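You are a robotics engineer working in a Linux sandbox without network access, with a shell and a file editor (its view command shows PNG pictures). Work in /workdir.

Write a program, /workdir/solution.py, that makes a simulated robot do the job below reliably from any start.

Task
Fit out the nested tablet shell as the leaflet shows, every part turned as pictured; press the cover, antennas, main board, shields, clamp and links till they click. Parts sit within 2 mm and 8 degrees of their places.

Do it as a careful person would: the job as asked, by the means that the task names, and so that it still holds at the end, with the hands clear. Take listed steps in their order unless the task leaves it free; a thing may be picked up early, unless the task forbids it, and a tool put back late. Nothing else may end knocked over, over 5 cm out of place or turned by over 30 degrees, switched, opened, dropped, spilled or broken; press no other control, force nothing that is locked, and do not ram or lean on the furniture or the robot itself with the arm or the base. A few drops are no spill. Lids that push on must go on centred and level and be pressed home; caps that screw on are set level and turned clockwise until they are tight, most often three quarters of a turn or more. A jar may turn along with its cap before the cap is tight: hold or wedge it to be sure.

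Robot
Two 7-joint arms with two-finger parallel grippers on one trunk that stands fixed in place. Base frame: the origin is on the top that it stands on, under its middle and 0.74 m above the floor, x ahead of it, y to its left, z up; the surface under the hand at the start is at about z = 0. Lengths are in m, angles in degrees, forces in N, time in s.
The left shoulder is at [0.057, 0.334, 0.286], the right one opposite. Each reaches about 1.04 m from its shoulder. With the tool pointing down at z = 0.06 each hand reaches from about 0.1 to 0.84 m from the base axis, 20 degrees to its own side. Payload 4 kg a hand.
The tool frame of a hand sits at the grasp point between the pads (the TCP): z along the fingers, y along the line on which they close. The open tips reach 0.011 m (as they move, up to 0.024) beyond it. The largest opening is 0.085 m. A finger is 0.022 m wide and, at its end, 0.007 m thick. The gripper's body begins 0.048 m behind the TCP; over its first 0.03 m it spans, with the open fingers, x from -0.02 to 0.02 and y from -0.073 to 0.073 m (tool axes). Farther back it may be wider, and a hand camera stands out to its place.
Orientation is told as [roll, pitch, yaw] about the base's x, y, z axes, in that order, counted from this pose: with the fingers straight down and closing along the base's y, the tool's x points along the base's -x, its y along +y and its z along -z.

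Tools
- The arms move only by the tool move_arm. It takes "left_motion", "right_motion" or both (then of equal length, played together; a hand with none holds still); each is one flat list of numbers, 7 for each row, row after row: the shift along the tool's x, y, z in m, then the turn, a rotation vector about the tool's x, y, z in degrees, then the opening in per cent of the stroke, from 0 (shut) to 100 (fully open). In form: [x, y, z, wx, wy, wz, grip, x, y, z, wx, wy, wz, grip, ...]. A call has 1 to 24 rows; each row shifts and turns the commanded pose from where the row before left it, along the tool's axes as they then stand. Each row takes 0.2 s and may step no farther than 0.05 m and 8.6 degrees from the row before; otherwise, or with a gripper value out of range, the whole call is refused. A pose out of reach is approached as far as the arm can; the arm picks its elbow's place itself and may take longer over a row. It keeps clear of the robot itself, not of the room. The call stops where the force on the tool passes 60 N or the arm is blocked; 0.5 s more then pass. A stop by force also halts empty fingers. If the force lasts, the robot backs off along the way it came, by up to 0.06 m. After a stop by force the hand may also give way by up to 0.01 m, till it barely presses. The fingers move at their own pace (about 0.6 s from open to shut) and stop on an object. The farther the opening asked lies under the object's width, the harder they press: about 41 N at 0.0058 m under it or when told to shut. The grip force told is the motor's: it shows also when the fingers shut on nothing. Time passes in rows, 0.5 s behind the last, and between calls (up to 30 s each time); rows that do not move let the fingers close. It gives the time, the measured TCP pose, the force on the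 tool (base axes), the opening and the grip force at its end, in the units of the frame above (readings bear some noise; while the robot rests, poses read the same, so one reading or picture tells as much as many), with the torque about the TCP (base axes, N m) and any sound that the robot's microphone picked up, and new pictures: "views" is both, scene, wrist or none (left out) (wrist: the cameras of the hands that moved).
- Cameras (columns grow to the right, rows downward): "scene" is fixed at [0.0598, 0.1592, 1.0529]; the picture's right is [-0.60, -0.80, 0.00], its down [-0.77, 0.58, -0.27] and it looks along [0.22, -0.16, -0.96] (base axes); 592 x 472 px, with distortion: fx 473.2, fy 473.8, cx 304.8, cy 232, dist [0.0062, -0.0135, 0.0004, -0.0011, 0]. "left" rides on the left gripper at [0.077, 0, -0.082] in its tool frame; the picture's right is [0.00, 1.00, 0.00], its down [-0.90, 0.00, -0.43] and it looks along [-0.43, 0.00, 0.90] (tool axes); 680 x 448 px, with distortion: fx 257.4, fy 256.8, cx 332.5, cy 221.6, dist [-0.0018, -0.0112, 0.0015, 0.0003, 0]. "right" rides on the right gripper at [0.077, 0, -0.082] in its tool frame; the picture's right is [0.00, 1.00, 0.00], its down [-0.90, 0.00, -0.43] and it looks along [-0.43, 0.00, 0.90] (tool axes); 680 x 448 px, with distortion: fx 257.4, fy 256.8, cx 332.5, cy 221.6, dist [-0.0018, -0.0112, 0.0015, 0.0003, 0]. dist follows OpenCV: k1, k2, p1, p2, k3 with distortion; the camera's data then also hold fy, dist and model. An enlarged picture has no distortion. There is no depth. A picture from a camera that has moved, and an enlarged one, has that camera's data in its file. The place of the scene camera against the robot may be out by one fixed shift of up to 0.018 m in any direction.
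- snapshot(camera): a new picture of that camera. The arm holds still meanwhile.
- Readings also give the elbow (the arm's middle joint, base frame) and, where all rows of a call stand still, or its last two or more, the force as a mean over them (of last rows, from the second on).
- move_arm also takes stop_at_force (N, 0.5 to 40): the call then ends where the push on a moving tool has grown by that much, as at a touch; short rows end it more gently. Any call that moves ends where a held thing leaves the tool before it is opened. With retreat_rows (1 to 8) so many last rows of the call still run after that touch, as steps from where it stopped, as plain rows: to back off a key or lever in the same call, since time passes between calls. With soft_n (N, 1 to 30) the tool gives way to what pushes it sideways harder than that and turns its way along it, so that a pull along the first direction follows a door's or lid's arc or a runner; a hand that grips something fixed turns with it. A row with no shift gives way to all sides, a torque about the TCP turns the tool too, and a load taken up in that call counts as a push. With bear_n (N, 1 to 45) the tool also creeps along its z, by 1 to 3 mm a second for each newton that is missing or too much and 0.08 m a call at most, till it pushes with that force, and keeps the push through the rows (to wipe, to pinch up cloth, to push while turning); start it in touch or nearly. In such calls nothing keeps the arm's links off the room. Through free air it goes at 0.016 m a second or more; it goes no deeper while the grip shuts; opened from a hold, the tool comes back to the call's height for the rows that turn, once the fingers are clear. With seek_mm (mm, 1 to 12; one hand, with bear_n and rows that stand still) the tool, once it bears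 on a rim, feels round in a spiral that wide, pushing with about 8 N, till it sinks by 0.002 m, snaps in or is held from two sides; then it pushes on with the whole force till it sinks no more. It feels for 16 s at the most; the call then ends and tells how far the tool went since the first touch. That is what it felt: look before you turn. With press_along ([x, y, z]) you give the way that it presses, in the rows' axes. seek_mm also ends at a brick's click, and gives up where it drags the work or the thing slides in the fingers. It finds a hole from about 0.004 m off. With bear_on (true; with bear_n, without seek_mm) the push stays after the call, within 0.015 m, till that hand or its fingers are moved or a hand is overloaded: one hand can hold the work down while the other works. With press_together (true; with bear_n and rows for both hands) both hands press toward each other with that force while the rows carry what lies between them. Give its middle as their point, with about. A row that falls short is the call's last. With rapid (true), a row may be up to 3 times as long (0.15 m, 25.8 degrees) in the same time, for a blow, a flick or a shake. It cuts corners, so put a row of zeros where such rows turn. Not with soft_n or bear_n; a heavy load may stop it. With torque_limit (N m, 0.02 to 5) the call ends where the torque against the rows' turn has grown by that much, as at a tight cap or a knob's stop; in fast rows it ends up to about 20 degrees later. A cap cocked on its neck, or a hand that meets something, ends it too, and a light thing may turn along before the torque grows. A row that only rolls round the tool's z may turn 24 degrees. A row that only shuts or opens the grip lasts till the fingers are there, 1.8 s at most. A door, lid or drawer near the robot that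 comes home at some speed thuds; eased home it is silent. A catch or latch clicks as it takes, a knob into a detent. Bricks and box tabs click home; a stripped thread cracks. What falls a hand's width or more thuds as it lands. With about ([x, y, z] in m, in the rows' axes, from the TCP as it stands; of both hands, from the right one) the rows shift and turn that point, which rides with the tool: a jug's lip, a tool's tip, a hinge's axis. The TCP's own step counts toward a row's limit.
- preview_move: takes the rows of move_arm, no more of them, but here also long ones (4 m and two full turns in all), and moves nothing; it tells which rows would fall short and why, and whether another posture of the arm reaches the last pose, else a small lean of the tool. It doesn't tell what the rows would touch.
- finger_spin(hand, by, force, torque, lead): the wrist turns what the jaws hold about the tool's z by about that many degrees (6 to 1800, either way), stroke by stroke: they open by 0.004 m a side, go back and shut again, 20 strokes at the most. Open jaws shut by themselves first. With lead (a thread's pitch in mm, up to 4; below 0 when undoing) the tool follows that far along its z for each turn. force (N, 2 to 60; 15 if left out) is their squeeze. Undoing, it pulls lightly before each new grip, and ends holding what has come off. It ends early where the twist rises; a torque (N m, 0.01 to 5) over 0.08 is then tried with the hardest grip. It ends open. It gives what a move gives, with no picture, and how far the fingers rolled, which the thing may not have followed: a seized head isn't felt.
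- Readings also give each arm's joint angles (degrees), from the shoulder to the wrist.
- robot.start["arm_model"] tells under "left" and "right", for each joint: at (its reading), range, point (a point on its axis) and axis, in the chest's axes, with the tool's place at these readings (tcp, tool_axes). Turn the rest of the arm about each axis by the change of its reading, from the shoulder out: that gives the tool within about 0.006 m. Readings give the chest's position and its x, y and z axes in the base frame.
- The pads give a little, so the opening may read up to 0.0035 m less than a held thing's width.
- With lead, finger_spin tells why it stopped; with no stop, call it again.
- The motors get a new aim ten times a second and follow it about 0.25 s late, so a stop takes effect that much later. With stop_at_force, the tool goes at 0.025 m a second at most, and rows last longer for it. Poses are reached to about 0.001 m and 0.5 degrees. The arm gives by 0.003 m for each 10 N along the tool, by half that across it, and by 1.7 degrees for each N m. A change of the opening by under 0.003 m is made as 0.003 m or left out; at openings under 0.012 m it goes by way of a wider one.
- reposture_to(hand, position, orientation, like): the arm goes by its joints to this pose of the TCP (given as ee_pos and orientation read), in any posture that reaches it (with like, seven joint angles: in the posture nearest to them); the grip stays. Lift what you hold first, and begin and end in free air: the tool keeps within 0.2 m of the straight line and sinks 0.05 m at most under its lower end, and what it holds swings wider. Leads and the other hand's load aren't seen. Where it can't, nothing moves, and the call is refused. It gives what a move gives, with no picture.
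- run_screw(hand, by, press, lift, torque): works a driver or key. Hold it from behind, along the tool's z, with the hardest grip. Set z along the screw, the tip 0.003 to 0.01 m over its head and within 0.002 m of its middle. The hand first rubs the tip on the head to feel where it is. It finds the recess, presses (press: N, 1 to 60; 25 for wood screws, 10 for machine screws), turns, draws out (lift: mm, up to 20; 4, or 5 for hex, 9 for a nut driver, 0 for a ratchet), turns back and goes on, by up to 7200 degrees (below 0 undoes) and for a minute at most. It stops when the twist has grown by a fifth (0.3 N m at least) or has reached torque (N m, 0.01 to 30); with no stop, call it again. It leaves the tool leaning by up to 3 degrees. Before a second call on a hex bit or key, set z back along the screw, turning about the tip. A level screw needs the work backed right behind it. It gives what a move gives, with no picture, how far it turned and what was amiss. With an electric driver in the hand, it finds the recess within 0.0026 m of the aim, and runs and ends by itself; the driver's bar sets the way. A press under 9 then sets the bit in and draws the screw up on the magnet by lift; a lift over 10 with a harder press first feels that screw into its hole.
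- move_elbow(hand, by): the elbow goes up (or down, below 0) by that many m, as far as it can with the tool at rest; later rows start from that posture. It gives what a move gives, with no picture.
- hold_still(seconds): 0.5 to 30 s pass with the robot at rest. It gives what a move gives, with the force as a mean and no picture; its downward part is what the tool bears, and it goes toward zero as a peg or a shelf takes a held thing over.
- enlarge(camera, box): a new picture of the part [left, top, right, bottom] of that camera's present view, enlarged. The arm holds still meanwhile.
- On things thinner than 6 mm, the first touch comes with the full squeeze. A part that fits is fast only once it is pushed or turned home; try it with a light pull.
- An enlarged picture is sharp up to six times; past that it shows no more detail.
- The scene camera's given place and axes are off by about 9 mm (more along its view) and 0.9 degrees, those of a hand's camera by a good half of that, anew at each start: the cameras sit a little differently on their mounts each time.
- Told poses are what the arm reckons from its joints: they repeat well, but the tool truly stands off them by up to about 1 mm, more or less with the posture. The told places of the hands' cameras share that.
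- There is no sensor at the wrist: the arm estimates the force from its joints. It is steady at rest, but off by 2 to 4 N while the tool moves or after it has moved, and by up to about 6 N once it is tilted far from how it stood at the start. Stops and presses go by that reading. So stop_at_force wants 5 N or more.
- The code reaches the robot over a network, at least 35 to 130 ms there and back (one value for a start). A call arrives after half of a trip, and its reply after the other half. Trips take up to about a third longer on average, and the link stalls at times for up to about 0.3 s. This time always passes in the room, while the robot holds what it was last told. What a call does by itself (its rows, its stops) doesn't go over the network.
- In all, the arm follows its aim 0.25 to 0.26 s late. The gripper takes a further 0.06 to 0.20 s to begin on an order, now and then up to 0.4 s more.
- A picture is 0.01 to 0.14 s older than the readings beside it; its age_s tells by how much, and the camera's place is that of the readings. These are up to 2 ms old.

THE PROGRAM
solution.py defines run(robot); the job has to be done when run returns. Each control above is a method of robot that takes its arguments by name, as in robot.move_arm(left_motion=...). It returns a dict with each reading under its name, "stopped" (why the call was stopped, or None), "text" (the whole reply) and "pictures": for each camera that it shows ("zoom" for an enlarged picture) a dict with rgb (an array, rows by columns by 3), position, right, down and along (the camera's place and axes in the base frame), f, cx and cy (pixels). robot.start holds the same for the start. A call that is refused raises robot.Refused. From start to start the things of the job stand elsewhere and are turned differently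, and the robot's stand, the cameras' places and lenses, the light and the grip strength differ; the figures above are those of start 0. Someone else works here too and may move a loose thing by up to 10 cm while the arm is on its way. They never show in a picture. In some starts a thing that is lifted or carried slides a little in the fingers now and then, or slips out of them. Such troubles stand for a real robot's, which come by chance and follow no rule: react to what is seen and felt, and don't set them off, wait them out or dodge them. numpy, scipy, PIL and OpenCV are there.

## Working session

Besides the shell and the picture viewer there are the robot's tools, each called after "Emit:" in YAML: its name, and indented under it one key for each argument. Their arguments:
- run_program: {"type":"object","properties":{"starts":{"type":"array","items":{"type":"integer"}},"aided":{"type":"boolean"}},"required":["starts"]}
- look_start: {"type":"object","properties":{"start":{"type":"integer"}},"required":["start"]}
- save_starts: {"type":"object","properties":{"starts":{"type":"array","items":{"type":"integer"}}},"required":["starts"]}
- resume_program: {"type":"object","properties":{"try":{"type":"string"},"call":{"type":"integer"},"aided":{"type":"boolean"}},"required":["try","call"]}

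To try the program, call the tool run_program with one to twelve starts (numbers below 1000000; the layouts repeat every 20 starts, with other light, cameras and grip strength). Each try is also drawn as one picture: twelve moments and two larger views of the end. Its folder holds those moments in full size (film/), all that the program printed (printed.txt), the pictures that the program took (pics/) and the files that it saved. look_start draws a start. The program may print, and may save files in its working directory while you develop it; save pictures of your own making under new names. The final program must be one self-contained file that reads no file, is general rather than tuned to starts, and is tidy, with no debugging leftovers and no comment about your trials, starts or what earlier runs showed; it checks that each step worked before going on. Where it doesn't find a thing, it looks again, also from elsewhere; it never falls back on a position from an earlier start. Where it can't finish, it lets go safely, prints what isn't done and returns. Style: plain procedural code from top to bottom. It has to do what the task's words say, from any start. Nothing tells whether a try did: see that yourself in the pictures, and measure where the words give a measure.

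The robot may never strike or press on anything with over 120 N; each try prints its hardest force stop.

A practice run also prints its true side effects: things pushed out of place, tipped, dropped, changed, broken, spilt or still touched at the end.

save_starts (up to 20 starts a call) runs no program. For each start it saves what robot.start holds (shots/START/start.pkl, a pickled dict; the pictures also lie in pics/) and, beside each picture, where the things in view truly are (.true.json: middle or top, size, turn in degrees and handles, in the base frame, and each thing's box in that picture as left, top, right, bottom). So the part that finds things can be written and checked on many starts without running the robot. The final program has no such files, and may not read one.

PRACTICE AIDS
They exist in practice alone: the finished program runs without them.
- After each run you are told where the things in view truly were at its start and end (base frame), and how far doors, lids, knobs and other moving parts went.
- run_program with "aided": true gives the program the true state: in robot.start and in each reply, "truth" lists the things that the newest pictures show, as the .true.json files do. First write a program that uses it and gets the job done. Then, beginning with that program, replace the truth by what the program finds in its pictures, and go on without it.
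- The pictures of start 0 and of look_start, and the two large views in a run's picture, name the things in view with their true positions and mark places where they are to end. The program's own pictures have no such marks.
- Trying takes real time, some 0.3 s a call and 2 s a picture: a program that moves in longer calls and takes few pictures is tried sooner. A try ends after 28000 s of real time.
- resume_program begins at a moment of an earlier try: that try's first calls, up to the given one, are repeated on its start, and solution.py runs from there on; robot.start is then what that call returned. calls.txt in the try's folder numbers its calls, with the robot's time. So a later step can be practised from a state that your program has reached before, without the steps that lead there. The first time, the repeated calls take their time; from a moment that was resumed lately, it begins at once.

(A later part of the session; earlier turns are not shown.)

Emit:
run_program:
  starts: [261,263,264,265,266,268,270,271]
  aided: true

```text
start 261: the program ran to its end; ended at 611 s after 417 calls; force stops 0; side effects: none; picture: runs/063_start261/film.png
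truly, at the start (base frame, m): kitted charging board middle [0.366, -0.322, 0.015], turned 72.0 degrees; vibration motor middle [0.226, -0.143, 0.016], turned -108.0 degrees; headphone jack middle [0.206, -0.203, 0.016], turned 164.0 degrees; volume key block middle [0.227, -0.292, 0.016], turned -22.0 degrees; rear camera middle [0.193, 0.344, 0.016], turned -77.0 degrees; front camera middle [0.182, 0.427, 0.016], turned -91.0 degrees; battery cell middle [0.336, -0.174, 0.015], turned -106.0 degrees; speaker box middle [0.279, -0.128, 0.016], turned -105.0 degrees; battery cell middle [0.296, -0.291, 0.015], turned -110.0 degrees; speaker box middle [0.263, -0.186, 0.016], turned -16.0 degrees; port cover middle [0.241, -0.24, 0.015], turned -111.0 degrees; ribbon clamp middle [0.225, 0.471, 0.016], turned -87.0 degrees; main board middle [0.33, 0.351, 0.015], turned -81.0 degrees; large shield middle [0.35, 0.43, 0.012], turned 7.0 degrees; small shield middle [0.342, 0.497, 0.012], turned -86.0 degrees; antenna middle [0.244, 0.336, 0.016], turned -80.0 degrees
truly, at the end (base frame, m): kitted charging board middle [0.27, -0.022, 0.015], turned 89.0 degrees; vibration motor middle [0.233, -0.129, 0.008], turned 3.0 degrees; headphone jack middle [0.206, -0.204, 0.016], turned 164.0 degrees; volume key block middle [0.227, -0.292, 0.016], turned -22.0 degrees; rear camera middle [0.193, 0.344, 0.016], turned -77.0 degrees; front camera middle [0.182, 0.427, 0.016], turned -91.0 degrees; battery cell middle [0.336, -0.174, 0.015], turned -106.0 degrees; speaker box middle [0.279, -0.128, 0.016], turned -105.0 degrees; battery cell middle [0.302, -0.288, 0.015], turned -106.0 degrees; speaker box middle [0.263, -0.186, 0.016], turned -16.0 degrees; port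 cover middle [0.242, -0.24, 0.015], turned -111.0 degrees; ribbon clamp middle [0.225, 0.471, 0.016], turned -87.0 degrees; main board middle [0.33, 0.351, 0.015], turned -81.0 degrees; large shield middle [0.35, 0.43, 0.012], turned 7.0 degrees; small shield middle [0.342, 0.497, 0.012], turned -86.0 degrees; antenna middle [0.244, 0.336, 0.016], turned -80.0 degrees

start 263: the program crashed; ended at 621 s after 410 calls; force stops 0; side effects: none; picture: runs/063_start263/film.png
truly, at the start (base frame, m): kitted charging board middle [0.343, -0.611, 0.015], turned 84.0 degrees; vibration motor middle [0.169, -0.465, 0.016], turned -96.0 degrees; headphone jack middle [0.161, -0.529, 0.016], turned 176.0 degrees; volume key block middle [0.2, -0.611, 0.016], turned -10.0 degrees; rear camera middle [0.103, 0.074, 0.016], turned -102.0 degrees; front camera middle [0.129, 0.154, 0.016], turned -116.0 degrees; battery cell middle [0.282, -0.472, 0.015], turned -94.0 degrees; speaker box middle [0.217, -0.44, 0.016], turned -93.0 degrees; battery cell middle [0.268, -0.595, 0.015], turned -98.0 degrees; speaker box middle [0.213, -0.5, 0.016], turned -4.0 degrees; port cover middle [0.204, -0.557, 0.015], turned -99.0 degrees; ribbon clamp middle [0.186, 0.175, 0.016], turned -112.0 degrees; main board middle [0.23, 0.022, 0.015], turned -106.0 degrees; large shield middle [0.282, 0.085, 0.012], turned -18.0 degrees; small shield middle [0.303, 0.15, 0.012], turned -111.0 degrees; antenna middle [0.146, 0.046, 0.016], turned -105.0 degrees
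truly, at the end (base frame, m): kitted charging board middle [0.27, -0.323, 0.015], turned 90.0 degrees; vibration motor middle [0.239, -0.24, 0.016], turned -67.0 degrees; headphone jack middle [0.161, -0.529, 0.016], turned 176.0 degrees; volume key block middle [0.2, -0.611, 0.016], turned -10.0 degrees; rear camera middle [0.103, 0.074, 0.016], turned -102.0 degrees; front camera middle [0.129, 0.154, 0.016], turned -116.0 degrees; battery cell middle [0.252, -0.484, 0.012], turned -92.0 degrees; speaker box middle [0.217, -0.44, 0.016], turned -93.0 degrees; battery cell middle [0.268, -0.596, 0.015], turned -98.0 degrees; speaker box middle [0.213, -0.5, 0.016], turned -4.0 degrees; port cover middle [0.204, -0.557, 0.015], turned -99.0 degrees; ribbon clamp middle [0.186, 0.175, 0.016], turned -112.0 degrees; main board middle [0.23, 0.022, 0.015], turned -106.0 degrees; large shield middle [0.282, 0.085, 0.012], turned -18.0 degrees; small shield middle [0.303, 0.15, 0.012], turned -111.0 degrees; antenna middle [0.146, 0.046, 0.016], turned -105.0 degrees
Traceback (most recent call last):
  File "solution.py", line 2112, in run
    place=stand_up(hands,down,carry.goal); stand=job.stands[seat]
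  File "solution.py", line 1950, in stand_up
    r=_su(hands,shape,place); h=min(hands,key=lambda h:h.parked); v=view_of(h,shape,compose(h.shell,r),14)
  File "solution.py", line 1656, in stand_up
    raise Trouble(f"no hand can turn the {shape.name} over")
<run_path>.Trouble: no hand can turn the motor over

start 264: the program crashed; ended at 417 s after 308 calls; force stops 0; side effects: none; picture: runs/063_start264/film.png
truly, at the start (base frame, m): kitted charging board middle [0.421, -0.283, 0.015], turned 89.0 degrees; vibration motor middle [0.235, -0.152, 0.016], turned -91.0 degrees; headphone jack middle [0.233, -0.216, 0.016], turned -179.0 degrees; volume key block middle [0.279, -0.295, 0.016], turned -5.0 degrees; rear camera middle [0.188, 0.399, 0.016], turned -98.0 degrees; front camera middle [0.208, 0.481, 0.016], turned -112.0 degrees; battery cell middle [0.349, -0.15, 0.015], turned -89.0 degrees; speaker box middle [0.281, -0.123, 0.016], turned -88.0 degrees; battery cell middle [0.345, -0.274, 0.015], turned -93.0 degrees; speaker box middle [0.282, -0.183, 0.016], turned 1.0 degrees; port cover middle [0.277, -0.241, 0.015], turned -94.0 degrees; ribbon clamp middle [0.264, 0.506, 0.016], turned -108.0 degrees; main board middle [0.318, 0.356, 0.015], turned -102.0 degrees; large shield middle [0.366, 0.423, 0.012], turned -14.0 degrees; small shield middle [0.382, 0.489, 0.012], turned -107.0 degrees; antenna middle [0.233, 0.373, 0.016], turned -101.0 degrees
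truly, at the end (base frame, m): kitted charging board middle [0.27, 0.028, 0.015], turned 90.0 degrees; vibration motor middle [0.26, 0.134, 0.016], turned -109.0 degrees; headphone jack middle [0.233, -0.216, 0.016], turned -179.0 degrees; volume key block middle [0.279, -0.295, 0.016], turned -5.0 degrees; rear camera middle [0.188, 0.399, 0.016], turned -98.0 degrees; front camera middle [0.208, 0.481, 0.016], turned -112.0 degrees; battery cell middle [0.349, -0.15, 0.015], turned -89.0 degrees; speaker box middle [0.281, -0.123, 0.016], turned -88.0 degrees; battery cell middle [0.345, -0.274, 0.015], turned -93.0 degrees; speaker box middle [0.282, -0.183, 0.016], turned 1.0 degrees; port cover middle [0.277, -0.241, 0.015], turned -94.0 degrees; ribbon clamp middle [0.264, 0.506, 0.016], turned -108.0 degrees; main board middle [0.318, 0.356, 0.015], turned -102.0 degrees; large shield middle [0.366, 0.423, 0.012], turned -14.0 degrees; small shield middle [0.382, 0.489, 0.012], turned -107.0 degrees; antenna middle [0.233, 0.373, 0.016], turned -101.0 degrees
Traceback (most recent call last):
  File "solution.py", line 2112, in run
    place=stand_up(hands,down,carry.goal); stand=job.stands[seat]
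  File "solution.py", line 1950, in stand_up
    r=_su(hands,shape,place); h=min(hands,key=lambda h:h.parked); v=view_of(h,shape,compose(h.shell,r),14)
  File "solution.py", line 1657, in stand_up
    grip = take(hand, shape, start, turning_grip(shape))
  File "solution.py", line 1983, in take
    return _take(hand,kind,frame,g)
  File "solution.py", line 1537, in take
    raise Trouble(f"the fingers did not close on the {kind.name}")
<run_path>.Trouble: the fingers did not close on the motor

start 265: the program ran to its end; ended at 564 s after 367 calls; force stops 0; side effects: tab kit right is still touched; picture: runs/063_start265/film.png
truly, at the start (base frame, m): kitted charging board middle [0.338, -0.37, 0.015], turned 76.0 degrees; vibration motor middle [0.186, -0.2, 0.016], turned -104.0 degrees; headphone jack middle [0.17, -0.262, 0.016], turned 168.0 degrees; rear camera middle [0.201, 0.278, 0.016], turned -94.0 degrees; front camera middle [0.215, 0.361, 0.016], turned -108.0 degrees; battery cell middle [0.298, -0.224, 0.015], turned -102.0 degrees; speaker box middle [0.238, -0.182, 0.016], turned -101.0 degrees; battery cell middle [0.266, -0.344, 0.015], turned -106.0 degrees; speaker box middle [0.225, -0.241, 0.016], turned -12.0 degrees; port cover middle [0.208, -0.296, 0.015], turned -107.0 degrees; ribbon clamp middle [0.269, 0.391, 0.016], turned -104.0 degrees; main board middle [0.334, 0.245, 0.015], turned -98.0 degrees; large shield middle [0.377, 0.315, 0.012], turned -10.0 degrees; small shield middle [0.388, 0.382, 0.012], turned -103.0 degrees; antenna middle [0.248, 0.256, 0.016], turned -97.0 degrees; battery link middle [0.315, 0.33, 0.014], turned -96.0 degrees
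truly, at the end (base frame, m): kitted charging board middle [0.32, -0.072, 0.015], turned 90.0 degrees; vibration motor middle [0.175, -0.195, 0.011], turned 96.0 degrees; headphone jack middle [0.17, -0.262, 0.016], turned 168.0 degrees; volume key block middle [0.197, -0.349, 0.016], turned -18.0 degrees; rear camera middle [0.201, 0.278, 0.016], turned -94.0 degrees; front camera middle [0.215, 0.361, 0.016], turned -108.0 degrees; battery cell middle [0.298, -0.224, 0.015], turned -102.0 degrees; speaker box middle [0.238, -0.182, 0.016], turned -101.0 degrees; battery cell middle [0.266, -0.344, 0.015], turned -106.0 degrees; speaker box middle [0.226, -0.241, 0.016], turned -12.0 degrees; port cover middle [0.208, -0.296, 0.015], turned -107.0 degrees; ribbon clamp middle [0.269, 0.391, 0.016], turned -104.0 degrees; main board middle [0.334, 0.245, 0.015], turned -98.0 degrees; large shield middle [0.377, 0.315, 0.012], turned -10.0 degrees; small shield middle [0.388, 0.382, 0.012], turned -103.0 degrees; antenna middle [0.248, 0.256, 0.016], turned -97.0 degrees

start 266: the program ran to its end; ended at 606 s after 397 calls; force stops 0; side effects: none; picture: runs/063_start266/film.png
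truly, at the start (base frame, m): kitted charging board middle [0.397, -0.349, 0.015], turned 116.0 degrees; vibration motor middle [0.172, -0.317, 0.016], turned -64.0 degrees; headphone jack middle [0.199, -0.375, 0.016], turned -152.0 degrees; volume key block middle [0.276, -0.424, 0.016], turned 22.0 degrees; rear camera middle [0.229, 0.325, 0.016], turned -99.0 degrees; front camera middle [0.25, 0.406, 0.016], turned -113.0 degrees; battery cell middle [0.272, -0.263, 0.015], turned -62.0 degrees; speaker box middle [0.2, -0.27, 0.016], turned -61.0 degrees; battery cell middle [0.325, -0.375, 0.015], turned -66.0 degrees; speaker box middle [0.228, -0.323, 0.016], turned 28.0 degrees; port cover middle [0.25, -0.376, 0.015], turned -67.0 degrees; ribbon clamp middle [0.306, 0.43, 0.016], turned -109.0 degrees; main board middle [0.358, 0.28, 0.015], turned -103.0 degrees; large shield middle [0.407, 0.346, 0.012], turned -15.0 degrees; small shield middle [0.425, 0.411, 0.012], turned -108.0 degrees; antenna middle [0.273, 0.299, 0.016], turned -102.0 degrees
truly, at the end (base frame, m): kitted charging board middle [0.32, -0.072, 0.015], turned 89.0 degrees; vibration motor middle [0.221, -0.29, 0.011], turned 56.0 degrees; headphone jack middle [0.199, -0.375, 0.016], turned -152.0 degrees; volume key block middle [0.276, -0.424, 0.016], turned 22.0 degrees; rear camera middle [0.229, 0.325, 0.016], turned -99.0 degrees; front camera middle [0.25, 0.406, 0.016], turned -113.0 degrees; battery cell middle [0.272, -0.263, 0.015], turned -62.0 degrees; speaker box middle [0.197, -0.268, 0.016], turned -56.0 degrees; battery cell middle [0.325, -0.375, 0.015], turned -66.0 degrees; speaker box middle [0.228, -0.323, 0.016], turned 28.0 degrees; port cover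 middle [0.25, -0.376, 0.015], turned -67.0 degrees; ribbon clamp middle [0.306, 0.43, 0.016], turned -109.0 degrees; main board middle [0.358, 0.28, 0.015], turned -103.0 degrees; large shield middle [0.407, 0.346, 0.012], turned -15.0 degrees; small shield middle [0.425, 0.411, 0.012], turned -108.0 degrees; antenna middle [0.273, 0.299, 0.016], turned -102.0 degrees

start 268: the program crashed; ended at 367 s after 268 calls; force stops 0; side effects: none; picture: runs/063_start268/film.png
truly, at the start (base frame, m): kitted charging board middle [0.307, -0.58, 0.015], turned 121.0 degrees; vibration motor middle [0.08, -0.568, 0.016], turned -59.0 degrees; headphone jack middle [0.113, -0.623, 0.016], turned -147.0 degrees; volume key block middle [0.193, -0.665, 0.016], turned 27.0 degrees; rear camera middle [0.176, -0.015, 0.016], turned -69.0 degrees; front camera middle [0.155, 0.066, 0.016], turned -83.0 degrees; battery cell middle [0.175, -0.505, 0.015], turned -57.0 degrees; speaker box middle [0.104, -0.518, 0.016], turned -56.0 degrees; battery cell middle [0.238, -0.612, 0.015], turned -61.0 degrees; speaker box middle [0.137, -0.569, 0.016], turned 33.0 degrees; port cover middle [0.163, -0.62, 0.015], turned -62.0 degrees; ribbon clamp middle [0.192, 0.115, 0.016], turned -79.0 degrees; main board middle [0.311, 0.01, 0.015], turned -73.0 degrees; large shield middle [0.321, 0.091, 0.012], turned 15.0 degrees; small shield middle [0.304, 0.157, 0.012], turned -78.0 degrees; antenna middle [0.228, -0.016, 0.016], turned -72.0 degrees
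truly, at the end (base frame, m): kitted charging board middle [0.27, -0.322, 0.015], turned 90.0 degrees; vibration motor middle [0.273, -0.209, 0.017], turned -56.0 degrees; headphone jack middle [0.113, -0.623, 0.016], turned -147.0 degrees; volume key block middle [0.193, -0.665, 0.016], turned 27.0 degrees; rear camera middle [0.176, -0.015, 0.016], turned -69.0 degrees; front camera middle [0.155, 0.066, 0.016], turned -83.0 degrees; battery cell middle [0.175, -0.505, 0.015], turned -57.0 degrees; speaker box middle [0.104, -0.518, 0.016], turned -56.0 degrees; battery cell middle [0.238, -0.612, 0.015], turned -61.0 degrees; speaker box middle [0.137, -0.569, 0.016], turned 33.0 degrees; port cover middle [0.163, -0.62, 0.015], turned -62.0 degrees; ribbon clamp middle [0.192, 0.115, 0.016], turned -79.0 degrees; main board middle [0.311, 0.01, 0.015], turned -73.0 degrees; large shield middle [0.321, 0.091, 0.012], turned 15.0 degrees; small shield middle [0.304, 0.157, 0.012], turned -78.0 degrees; antenna middle [0.228, -0.016, 0.016], turned -72.0 degrees
Traceback (most recent call last):
  File "solution.py", line 2112, in run
    place=stand_up(hands,down,carry.goal); stand=job.stands[seat]
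  File "solution.py", line 1950, in stand_up
    r=_su(hands,shape,place); h=min(hands,key=lambda h:h.parked); v=view_of(h,shape,compose(h.shell,r),14)
  File "solution.py", line 1660, in stand_up
    go(hand, raised(pose, 20), step=6)
    ~~^^^^^^^^^^^^^^^^^^^^^^^^^^^^^^^^
  File "solution.py", line 1959, in go
    c=CALLS[0]; _go(hand,goal,step,**k)
                ~~~^^^^^^^^^^^^^^^^^^^^
  File "solution.py", line 281, in go
    raise Trouble(f"the {hand.name} hand did not get through ({stopped or 'something holds it back'})")
<run_path>.Trouble: the right hand did not get through (stopped in row 13 (right hand): the held thing left the tool; the commanded pose is now the measured one)

start 270: the program ran to its end; ended at 555 s after 380 calls; force stops 0; side effects: none; picture: runs/063_start270/film.png
truly, at the start (base frame, m): kitted charging board middle [0.364, -0.115, 0.015], turned 116.0 degrees; vibration motor middle [0.139, -0.083, 0.016], turned -64.0 degrees; headphone jack middle [0.166, -0.141, 0.016], turned -152.0 degrees; volume key block middle [0.243, -0.19, 0.016], turned 22.0 degrees; rear camera middle [0.227, 0.442, 0.016], turned -74.0 degrees; front camera middle [0.212, 0.524, 0.016], turned -88.0 degrees; battery cell middle [0.239, -0.029, 0.015], turned -62.0 degrees; speaker box middle [0.167, -0.036, 0.016], turned -61.0 degrees; battery cell middle [0.292, -0.141, 0.015], turned -66.0 degrees; speaker box middle [0.195, -0.088, 0.016], turned 28.0 degrees; port cover middle [0.217, -0.142, 0.015], turned -67.0 degrees; ribbon clamp middle [0.252, 0.57, 0.016], turned -84.0 degrees; main board middle [0.363, 0.457, 0.015], turned -78.0 degrees; large shield middle [0.379, 0.537, 0.012], turned 10.0 degrees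; small shield middle [0.367, 0.604, 0.012], turned -83.0 degrees; antenna middle [0.279, 0.437, 0.016], turned -77.0 degrees
truly, at the end (base frame, m): kitted charging board middle [0.32, 0.128, 0.015], turned 90.0 degrees; vibration motor middle [0.135, -0.088, 0.011], turned -64.0 degrees; headphone jack middle [0.168, -0.14, 0.016], turned -152.0 degrees; volume key block middle [0.244, -0.19, 0.016], turned 22.0 degrees; rear camera middle [0.227, 0.442, 0.016], turned -74.0 degrees; front camera middle [0.212, 0.524, 0.016], turned -88.0 degrees; battery cell middle [0.242, -0.029, 0.015], turned -62.0 degrees; speaker box middle [0.17, -0.035, 0.016], turned -61.0 degrees; battery cell middle [0.294, -0.142, 0.015], turned -66.0 degrees; speaker box middle [0.197, -0.088, 0.016], turned 28.0 degrees; port cover middle [0.219, -0.142, 0.015], turned -67.0 degrees; ribbon clamp middle [0.252, 0.57, 0.016], turned -84.0 degrees; main board middle [0.363, 0.457, 0.015], turned -78.0 degrees; large shield middle [0.379, 0.537, 0.012], turned 10.0 degrees; small shield middle [0.367, 0.604, 0.012], turned -83.0 degrees; antenna middle [0.279, 0.437, 0.016], turned -77.0 degrees

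start 271: the program crashed; ended at 524 s after 360 calls; force stops 0; side effects: none; picture: runs/063_start271/film.png
truly, at the start (base frame, m): kitted charging board middle [0.422, -0.361, 0.015], turned 95.0 degrees; headphone jack middle [0.228, -0.314, 0.016], turned -173.0 degrees; volume key block middle [0.282, -0.387, 0.016], turned 1.0 degrees; rear camera middle [0.241, 0.225, 0.016], turned -57.0 degrees; front camera middle [0.202, 0.299, 0.016], turned -71.0 degrees; battery cell middle [0.337, -0.236, 0.015], turned -83.0 degrees; speaker box middle [0.267, -0.216, 0.016], turned -82.0 degrees; battery cell middle [0.346, -0.359, 0.015], turned -87.0 degrees; speaker box middle [0.274, -0.275, 0.016], turned 7.0 degrees; port cover middle [0.275, -0.334, 0.015], turned -88.0 degrees; ribbon clamp middle [0.228, 0.355, 0.016], turned -67.0 degrees; main board middle [0.367, 0.279, 0.015], turned -61.0 degrees; large shield middle [0.359, 0.36, 0.012], turned 27.0 degrees; small shield middle [0.328, 0.42, 0.012], turned -66.0 degrees; antenna middle [0.292, 0.235, 0.016], turned -60.0 degrees; battery link middle [0.301, 0.335, 0.014], turned -59.0 degrees
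truly, at the end (base frame, m): kitted charging board middle [0.404, -0.33, 0.007], turned 96.0 degrees; vibration motor middle [0.234, -0.046, 0.016], turned -116.0 degrees; headphone jack middle [0.228, -0.314, 0.016], turned -173.0 degrees; volume key block middle [0.282, -0.387, 0.016], turned 1.0 degrees; rear camera middle [0.241, 0.225, 0.016], turned -57.0 degrees; front camera middle [0.202, 0.299, 0.016], turned -71.0 degrees; battery cell middle [0.337, -0.236, 0.015], turned -83.0 degrees; speaker box middle [0.267, -0.216, 0.016], turned -82.0 degrees; battery cell middle [0.346, -0.359, 0.015], turned -87.0 degrees; speaker box middle [0.274, -0.275, 0.016], turned 7.0 degrees; port cover middle [0.275, -0.334, 0.015], turned -88.0 degrees; ribbon clamp middle [0.228, 0.355, 0.016], turned -67.0 degrees; main board middle [0.367, 0.279, 0.015], turned -61.0 degrees; large shield middle [0.359, 0.36, 0.012], turned 27.0 degrees; small shield middle [0.328, 0.42, 0.012], turned -66.0 degrees; antenna middle [0.292, 0.235, 0.016], turned -60.0 degrees
Traceback (most recent call last):
  File "solution.py", line 2112, in run
    place=stand_up(hands,down,carry.goal); stand=job.stands[seat]
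  File "solution.py", line 1950, in stand_up
    r=_su(hands,shape,place); h=min(hands,key=lambda h:h.parked); v=view_of(h,shape,compose(h.shell,r),14)
  File "solution.py", line 1657, in stand_up
    grip = take(hand, shape, start, turning_grip(shape))
  File "solution.py", line 1983, in take
    return _take(hand,kind,frame,g)
  File "solution.py", line 1537, in take
    raise Trouble(f"the fingers did not close on the {kind.name}")
<run_path>.Trouble: the fingers did not close on the motor
```

```bash
cd /workdir; for d in runs/063*; do echo $d; sed -n '/===== 0/,/TRUTH/p' $d/log.txt | grep "exam#\|carry\|DROP\|DRAG\|REST\|SEAT\|HOME\|trying\|elsewhere\|GAVE\|TRUTH\|Error\|SLID\|force" | grep -v "^the.*not there" | sed 's/  */ /g; s/moved [0-9.]* //' | cut -c1-120; done
```

```text
runs/063_start261
 exam#0 r sup 0.97/1 [401.6 97.6] z 13.0 yaw -18 tilt 0.0 | true [-0.3 -0.1 0.5] tilt 0 yaw 72.0
 carry right grip 0 0 [ 0. 0. -1.2] drop 4.0 d 308
DEV DROP at 0.31; trying again
 exam#2 l sup 0.86/5 [311.1 55.8] z 10.4 yaw -9 tilt 28.7 | true [-0.2 -2.2 0.3] tilt 27 yaw 81.0
 exam#3 r sup 0.85/35 [311.1 56.6] z 10.1 yaw -8 tilt 28.0 | true [-0.5 -1. 0.6] tilt 27 yaw 81.0
 carry right grip 0 -20 [2. 0. 0.74] drop 4.5 d 264
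DEV DROP at 0.92; trying again
 exam#5 r sup 0.82/147 [142.2 3.8] z 6.2 yaw 10 tilt 36.1 | true [-0.4 0.2 0.6] tilt 33 yaw 100.0
 carry right grip 0 -35 [10.5 0. 4.01] drop 1.5 d 334
 exam#8 r sup 0.96/1 [102.2 0.7] z 13.5 yaw -0 tilt 0.0 | true [-0.2 0.3 0. ] tilt 0 yaw 89.0
 INSEAT [-0.53 0.22 0.2 ] -0.5 tilt 0.0
 HOME
 TRUTH kitted charging board [103.04 0.54] 89.0 tilt 0 [0.014, 0.017]
runs/063_start263
 exam#0 r sup 0.99/1 [390.9 73.2] z 13.0 yaw -6 tilt 0.0 | true [-0. -0.3 0.5] tilt 0 yaw 84.0
 carry right grip 180 -30 [-6.5 0. 1.44] drop 4.8 d 510
DEV DROP at 0.52; trying again
 exam#2 r sup 0.85/11 [262.6 48.2] z 12.0 yaw 1 tilt 18.7 | true [-0.6 -0.5 0.6] tilt 19 yaw 91.0
 DRAG [-37. 21.] 0
 exam#3 r sup 0.28/59 NONE [244.6 58.5] z -13.0 yaw 85 tilt 13.9 | true [ -7. -22.6 24.6] tilt 17 yaw 85.0
 exam#4 r sup 0.90/13 [266.1 51.5] z 11.5 yaw -5 tilt 17.2 | true [-0.8 -1. 0.1] tilt 17 yaw 85.0
 DRAG [14. 20.] 0
 exam#5 r sup 0.37/59 NONE [267.2 54.1] z 21.1 yaw 95 tilt 28.1 | true [-9.1 -7.3 -8.4] tilt 18 yaw 94.0
 exam#6 r sup 0.89/16 [274.6 45. ] z 11.9 yaw 3 tilt 18.2 | true [-0.4 -0.5 0.7] tilt 18 yaw 94.0
 DRAG [42. 2.] 0
 exam#7 r sup 0.30/59 NONE [302.1 47.6] z -13.0 yaw -97 tilt 26.6 | true [-9.2 10.4 25.7] tilt 18 yaw 90.0
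 exam#8 r sup 0.87/4 [291.7 37.8] z 12.1 yaw -0 tilt 18.0 | true [-0.1 -0.3 0.5] tilt 18 yaw 90.0
 DRAG [17. -0.] 0
 ## 219 move_arm t=323 ["stopped in row 6 (right hand): the force on the tool changed by as much as was asked; the comma
 exam#9 r sup 0.92/12 [297.5 34.1] z 12.1 yaw -5 tilt 19.0 | true [-0.4 -0.5 0.5] tilt 18 yaw 86.0
 DRAG [ 6. 16.] 0
 exam#10 r sup 0.93/13 [298.5 33.2] z 12.2 yaw -5 tilt 20.4 | true [-0.5 -0.6 0.3] tilt 20 yaw 85.0
 DRAG [12. -4.] 0
 exam#11 r sup 0.86/14 [308. 29.7] z 12.4 yaw 8 tilt 18.5 | true [-0. -1.1 0.2] tilt 18 yaw 99.0
 carry right grip 0 -25 [-2.5 0. 2.71] drop 3.5 SLANT 9 d 283
DEV DROP at 0.88; trying again
 exam#13 l sup 0.86/13 [137.1 0.2] z 7.0 yaw 0 tilt 38.4 | true [-0.6 0. 0.9] tilt 38 yaw 90.0
 DRAG [-0. 86.] 0
 exam#14 r sup 0.36/59 NONE [156.3 66.6] z -14.4 yaw -173 tilt 10.2 | true [-10.5 0.9 18.9] tilt 23 yaw 95.0
 exam#15 r sup 0.82/102 [153.5 56.4] z 4.9 yaw 5 tilt 24.6 | true [-0.3 -1.1 -0.3] tilt 23 yaw 95.0
 carry right grip 0 -25 [6. 0. 0.95] drop 4.3 d 273
 SLID 17 3.0 sup0 0.40 sup 0.61 gap 44.1
 GAVE UP the charging board could not be fitted
 TRUTH kitted charging board [103.04 -1.1 ] 90.0 tilt 0 [0.014, 0.017]
runs/063_start264
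 exam#0 r sup 0.99/1 [412.7 152.1] z 13.0 yaw -1 tilt 0.0 | true [0.3 0.4 0.5] tilt 0 yaw 89.0
 carry right grip 0 0 [ 0. 0. -1.2] drop 4.0 d 365
DEV DROP at 0.08; trying again
 exam#2 r sup 0.99/1 [379.1 137.2] z 5.0 yaw -1 tilt 0.0 | true [ 0.1 -0.2 0.5] tilt 0 yaw 89.0
 DRAG [-2. 9.] 0
 exam#3 r sup 0.99/1 [377.9 141.1] z 5.0 yaw 3 tilt 0.0 | true [ 0.1 -0.4 0.5] tilt 0 yaw 93.0
 carry right grip 0 -20 [4.5 0. 2.74] drop 0.9 d 394
DEV DROP at 0.09; trying again
 exam#5 r sup 0.99/1 [352.1 125.2] z 5.0 yaw -1 tilt 0.0 | true [-0.1 0.7 0.5] tilt 0 yaw 89.0
 carry right grip 0 25 [-8.5 0. 3.69] drop 0.0 d 329
 REST [412.69 152.07 -0.5 ] -1
 exam#8 r sup 0.98/1 [413.1 152.6] z 13.0 yaw -0 tilt 0.0 | true [-0.2 0.8 0.5] tilt 0 yaw 90.0
 carry right grip 0 0 [ 0. 0. -1.2] drop 4.0 d 365
 exam#11 r sup 0.96/1 [101.9 0.5] z 13.5 yaw 1 tilt 0.0 | true [-0.4 -0. 0. ] tilt 0 yaw 91.0
 INSEAT [-0.45 -0.02 -0.18] 0.9 tilt 0.0
 HOME
 TRUTH kitted charging board [102.32 0.29] 91.0 tilt 0 [0.014, 0.017]
runs/063_start265
 exam#0 r sup 0.97/1 [400.1 17.2] z 13.0 yaw -14 tilt 0.0 | true [0.2 0. 0.5] tilt 0 yaw 76.0
 carry right grip 0 0 [ 0. 0. -1.2] drop 4.0 d 285
DEV DROP at 0.35; trying again
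 exam#2 r sup 0.98/1 [298.4 15.6] z 5.0 yaw -1 tilt 0.0 | true [-0.1 0.4 0.5] tilt 0 yaw 89.0
 DRAG [-4. 16.] 0
 exam#3 r sup 0.96/1 [294.8 30.7] z 5.0 yaw -1 tilt 0.0 | true [-0.2 -0.3 0.5] tilt 0 yaw 89.0
 carry right grip 0 -20 [4.5 0. 2.74] drop 0.9 d 344
DEV DROP at 0.97; trying again
 exam#5 r sup 0.93/1 [106.6 2.2] z 18.2 yaw -0 tilt 14.5 | true [-0.6 0.1 0.3] tilt 17 yaw 90.0
 DRAG [-4. -2.] 0
 exam#6 r sup 0.85/80 [106.9 1.9] z 16.4 yaw -0 tilt 19.9 | true [-0.3 0.3 1.2] tilt 19 yaw 90.0
 DRAG [-4. -2.] 0
 exam#7 r sup 0.85/149 [106.8 1.4] z 16.1 yaw -0 tilt 19.5 | true [-0.8 0.2 1.5] tilt 19 yaw 90.0
 exam#8 l sup 0.85/163 [107.3 0.9] z 17.4 yaw -0 tilt 22.0 | true [-0.4 0.1 0.2] tilt 19 yaw 90.0
 carry left grip 180 -20 [-6. 0. 0.9] drop 1.8 d 477
 exam#11 l sup 0.93/1 [102.5 -0.2] z 13.5 yaw 0 tilt 0.0 | true [-0.2 -0.2 0. ] tilt 0 yaw 90.0
 INSEAT [-0.73 -0.13 -0.26] 0.3 tilt 0.1
 HOME
 TRUTH kitted charging board [102.65 -0.46] 90.0 tilt 0 [0.014, 0.017]
runs/063_start266
 exam#0 r sup 0.99/1 [378.8 76.3] z 13.0 yaw 26 tilt 0.0 | true [-0.3 -0.8 0.5] tilt 0 yaw 116.0
 carry right grip 0 0 [ 0. 0. -1.2] drop 4.0 d 343
DEV DROP at 0.56; trying again
 exam#2 r sup 0.97/1 [215.3 32.4] z 5.0 yaw 6 tilt 0.0 | true [ 0.1 -1.1 0.5] tilt 2 yaw 95.0
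 carry right grip 0 -20 [4.5 0. 2.74] drop 0.9 d 384
DEV DROP at 0.96; trying again
 exam#4 r sup 0.77/66 [138.9 12.8] z 6.8 yaw 3 tilt 36.4 | true [-0.3 -0.6 -0. ] tilt 35 yaw 92.0
 exam#5 l sup 0.84/132 [138.6 13.3] z 6.5 yaw 3 tilt 36.5 | true [-0. -0.7 0.3] tilt 35 yaw 92.0
 carry left grip 180 20 [ 9. -0. 0.81] drop 4.2 d 612
 exam#8 l sup 0.90/1 [102.2 0.2] z 13.5 yaw -1 tilt 0.0 | true [-0. 0. 0.] tilt 0 yaw 89.0
 INSEAT [-0.25 -0.13 -0.12] -0.8 tilt 0.0
 HOME
 TRUTH kitted charging board [102.16 0.22] 89.0 tilt 0 [0.014, 0.017]
runs/063_start268
 exam#0 r sup 0.98/1 [360. 36.4] z 13.0 yaw 31 tilt 0.0 | true [-0.3 -0. 0.5] tilt 0 yaw 121.0
 carry right grip 180 -30 [-6.5 0. 1.44] drop 4.8 d 511
DEV DROP at 0.54; trying again
 exam#2 r sup 0.87/1 [206.2 14. ] z 0.0 yaw 13 tilt 0.0 | true [-0.6 0.2 0.5] tilt 0 yaw 103.0
 carry right grip 180 -30 [-14. 0. 4.6] drop 0.0 d 359
DEV DROP at 0.05; trying again
 exam#4 l sup 0.88/1 [182.9 11.2] z 0.0 yaw 11 tilt 0.0 | true [ 0.3 -0.8 0.5] tilt 0 yaw 101.0
 carry left grip 180 20 [ 4.5 -0. 2.74] drop 0.9 d 661
 exam#7 l sup 0.91/1 [102.4 1. ] z 13.5 yaw -0 tilt 0.0 | true [-0. -1.3 0. ] tilt 0 yaw 90.0
 INSEAT [-0.12 0.37 0.05] -0.1 tilt 0.1
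 HOME
 TRUTH kitted charging board [103.79 0.01] 90.0 tilt 0 [0.014, 0.017]
runs/063_start270
 exam#0 l sup 0.98/1 [344.5 44.5] z 13.0 yaw 26 tilt 0.0 | true [-0. -0.7 0.5] tilt 0 yaw 116.0
 carry left grip 180 0 [-0. 0. -1.2] drop 4.0 d 547
DEV DROP at 0.51; trying again
 exam#2 l sup 0.94/2 [200.7 16.2] z 3.3 yaw 7 tilt 9.8 | true [-0.1 -0.5 0.2] tilt 10 yaw 97.0
 DRAG [-4. 35.] 0
 exam#3 l sup 0.96/2 [199.7 37.6] z 0.0 yaw 6 tilt 0.0 | true [-0.3 -0.4 0.5] tilt 0 yaw 95.0
 DRAG [-31. -3.] 0
 exam#4 l sup 0.98/1 [166.6 34. ] z 0.0 yaw 6 tilt 0.0 | true [ 0.3 -0.6 1.5] tilt 6 yaw 95.0
 carry left grip 180 -20 [-7. 0. 2.74] drop 0.0 d 486
DEV DROP at 0.29; trying again
 exam#6 r sup 0.84/122 [143.1 19.4] z 5.3 yaw 2 tilt 30.8 | true [ 0.3 -0.2 0.4] tilt 30 yaw 92.0
 carry right grip 0 -20 [5. 0. 1.08] drop 2.6 d 452
 SLID 8 -2.25 sup0 0.51 sup 0.69 gap 43.9
 exam#9 r sup 0.94/1 [102. -0.1] z 13.5 yaw -0 tilt 0.0 | true [-0. -0.1 0. ] tilt 0 yaw 90.0
 INSEAT [-0.39 0.35 0.03] -0.1 tilt 0.0
 HOME
 TRUTH kitted charging board [103.21 0.24] 90.0 tilt 0 [0.014, 0.017]
runs/063_start271
 exam#0 r sup 0.92/1 [341.1 150.5] z 13.0 yaw 5 tilt 0.0 | true [-0.1 -0.4 0.5] tilt 0 yaw 95.0
 carry right grip 180 0 [-0. 0. -1.2] drop 4.0 d 369
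DEV DROP at 0.07; trying again
 exam#2 r sup 0.98/1 [309.7 132.3] z 5.0 yaw 6 tilt 0.0 | true [ 0.2 -0.7 0.5] tilt 0 yaw 96.0
 DRAG [ 9. -1.] 0
no hand gets there; trying again
 exam#3 r sup 0.99/1 [309.7 132.2] z 5.0 yaw 6 tilt 0.0 | true [ 0.4 -0.8 0.5] tilt 0 yaw 96.0
 DRAG [-3. 9.] 0
no hand gets there; trying again
 exam#4 r sup 0.98/1 [309.8 132.2] z 5.0 yaw 6 tilt 0.0 | true [ 0.4 -0.6 0.5] tilt 0 yaw 96.0
 DRAG [-9. 4.] 0
no hand gets there; trying again
 exam#5 r sup 0.98/1 [309.6 132.3] z 5.0 yaw 6 tilt 0.0 | true [ 0.3 -0.9 0.5] tilt 0 yaw 96.0
 DRAG [-9. -3.] 0
no hand gets there; trying again
 exam#6 r sup 0.98/1 [309.7 132.3] z 5.0 yaw 6 tilt 0.0 | true [ 0.3 -0.7 0.5] tilt 0 yaw 96.0
 DRAG [4. 9.] 0
no hand gets there; trying again
 exam#7 r sup 0.97/1 [309.6 132.3] z 5.0 yaw 6 tilt 0.0 | true [ 0.3 -0.8 0.5] tilt 0 yaw 96.0
 DRAG [-4. -9.] 0
no hand gets there; trying again
 exam#8 r sup 0.98/1 [309.7 132.3] z 5.0 yaw 6 tilt 0.0 | true [ 0.3 -0.8 0.5] tilt 0 yaw 96.0
 DRAG [ 9. -1.] 0
no hand gets there; trying again
 exam#9 r sup 0.98/1 [309.7 132.3] z 5.0 yaw 6 tilt 0.0 | true [ 0.3 -0.8 0.5] tilt 0 yaw 96.0
 DRAG [-29. 13.] 0
no hand gets there; trying again
 exam#10 r sup 0.98/1 [309.6 132.2] z 5.0 yaw 6 tilt 0.0 | true [ 0.4 -0.9 0.5] tilt 0 yaw 96.0
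 DRAG [ 3. -9.] 0
no hand gets there; trying again
 exam#11 r sup 0.98/1 [309.7 132.5] z 5.0 yaw 6 tilt 0.0 | true [ 0.1 -0.8 0.5] tilt 0 yaw 96.0
 DRAG [-11. 29.] 0
no hand gets there; trying again
 exam#12 r sup 0.97/1 [309.7 132.3] z 5.0 yaw 6 tilt 0.0 | true [ 0.3 -0.8 0.5] tilt 0 yaw 96.0
 DRAG [-3. 9.] 0
no hand gets there; trying again
 exam#13 r sup 0.98/1 [309.7 132.3] z 5.0 yaw 6 tilt 0.0 | true [ 0.3 -0.8 0.5] tilt 0 yaw 96.0
 DRAG [-9. 4.] 0
no hand gets there; trying again
 exam#14 r sup 0.99/1 [309.6 132.3] z 5.0 yaw 6 tilt 0.0 | true [ 0.3 -0.9 0.5] tilt 0 yaw 96.0
 DRAG [-9. -3.] 0
no hand gets there; trying again
 GAVE UP the charging board could not be fitted
 TRUTH kitted charging board [310.28 133.84] 96.0 tilt 0 [0.005, 0.008]
```

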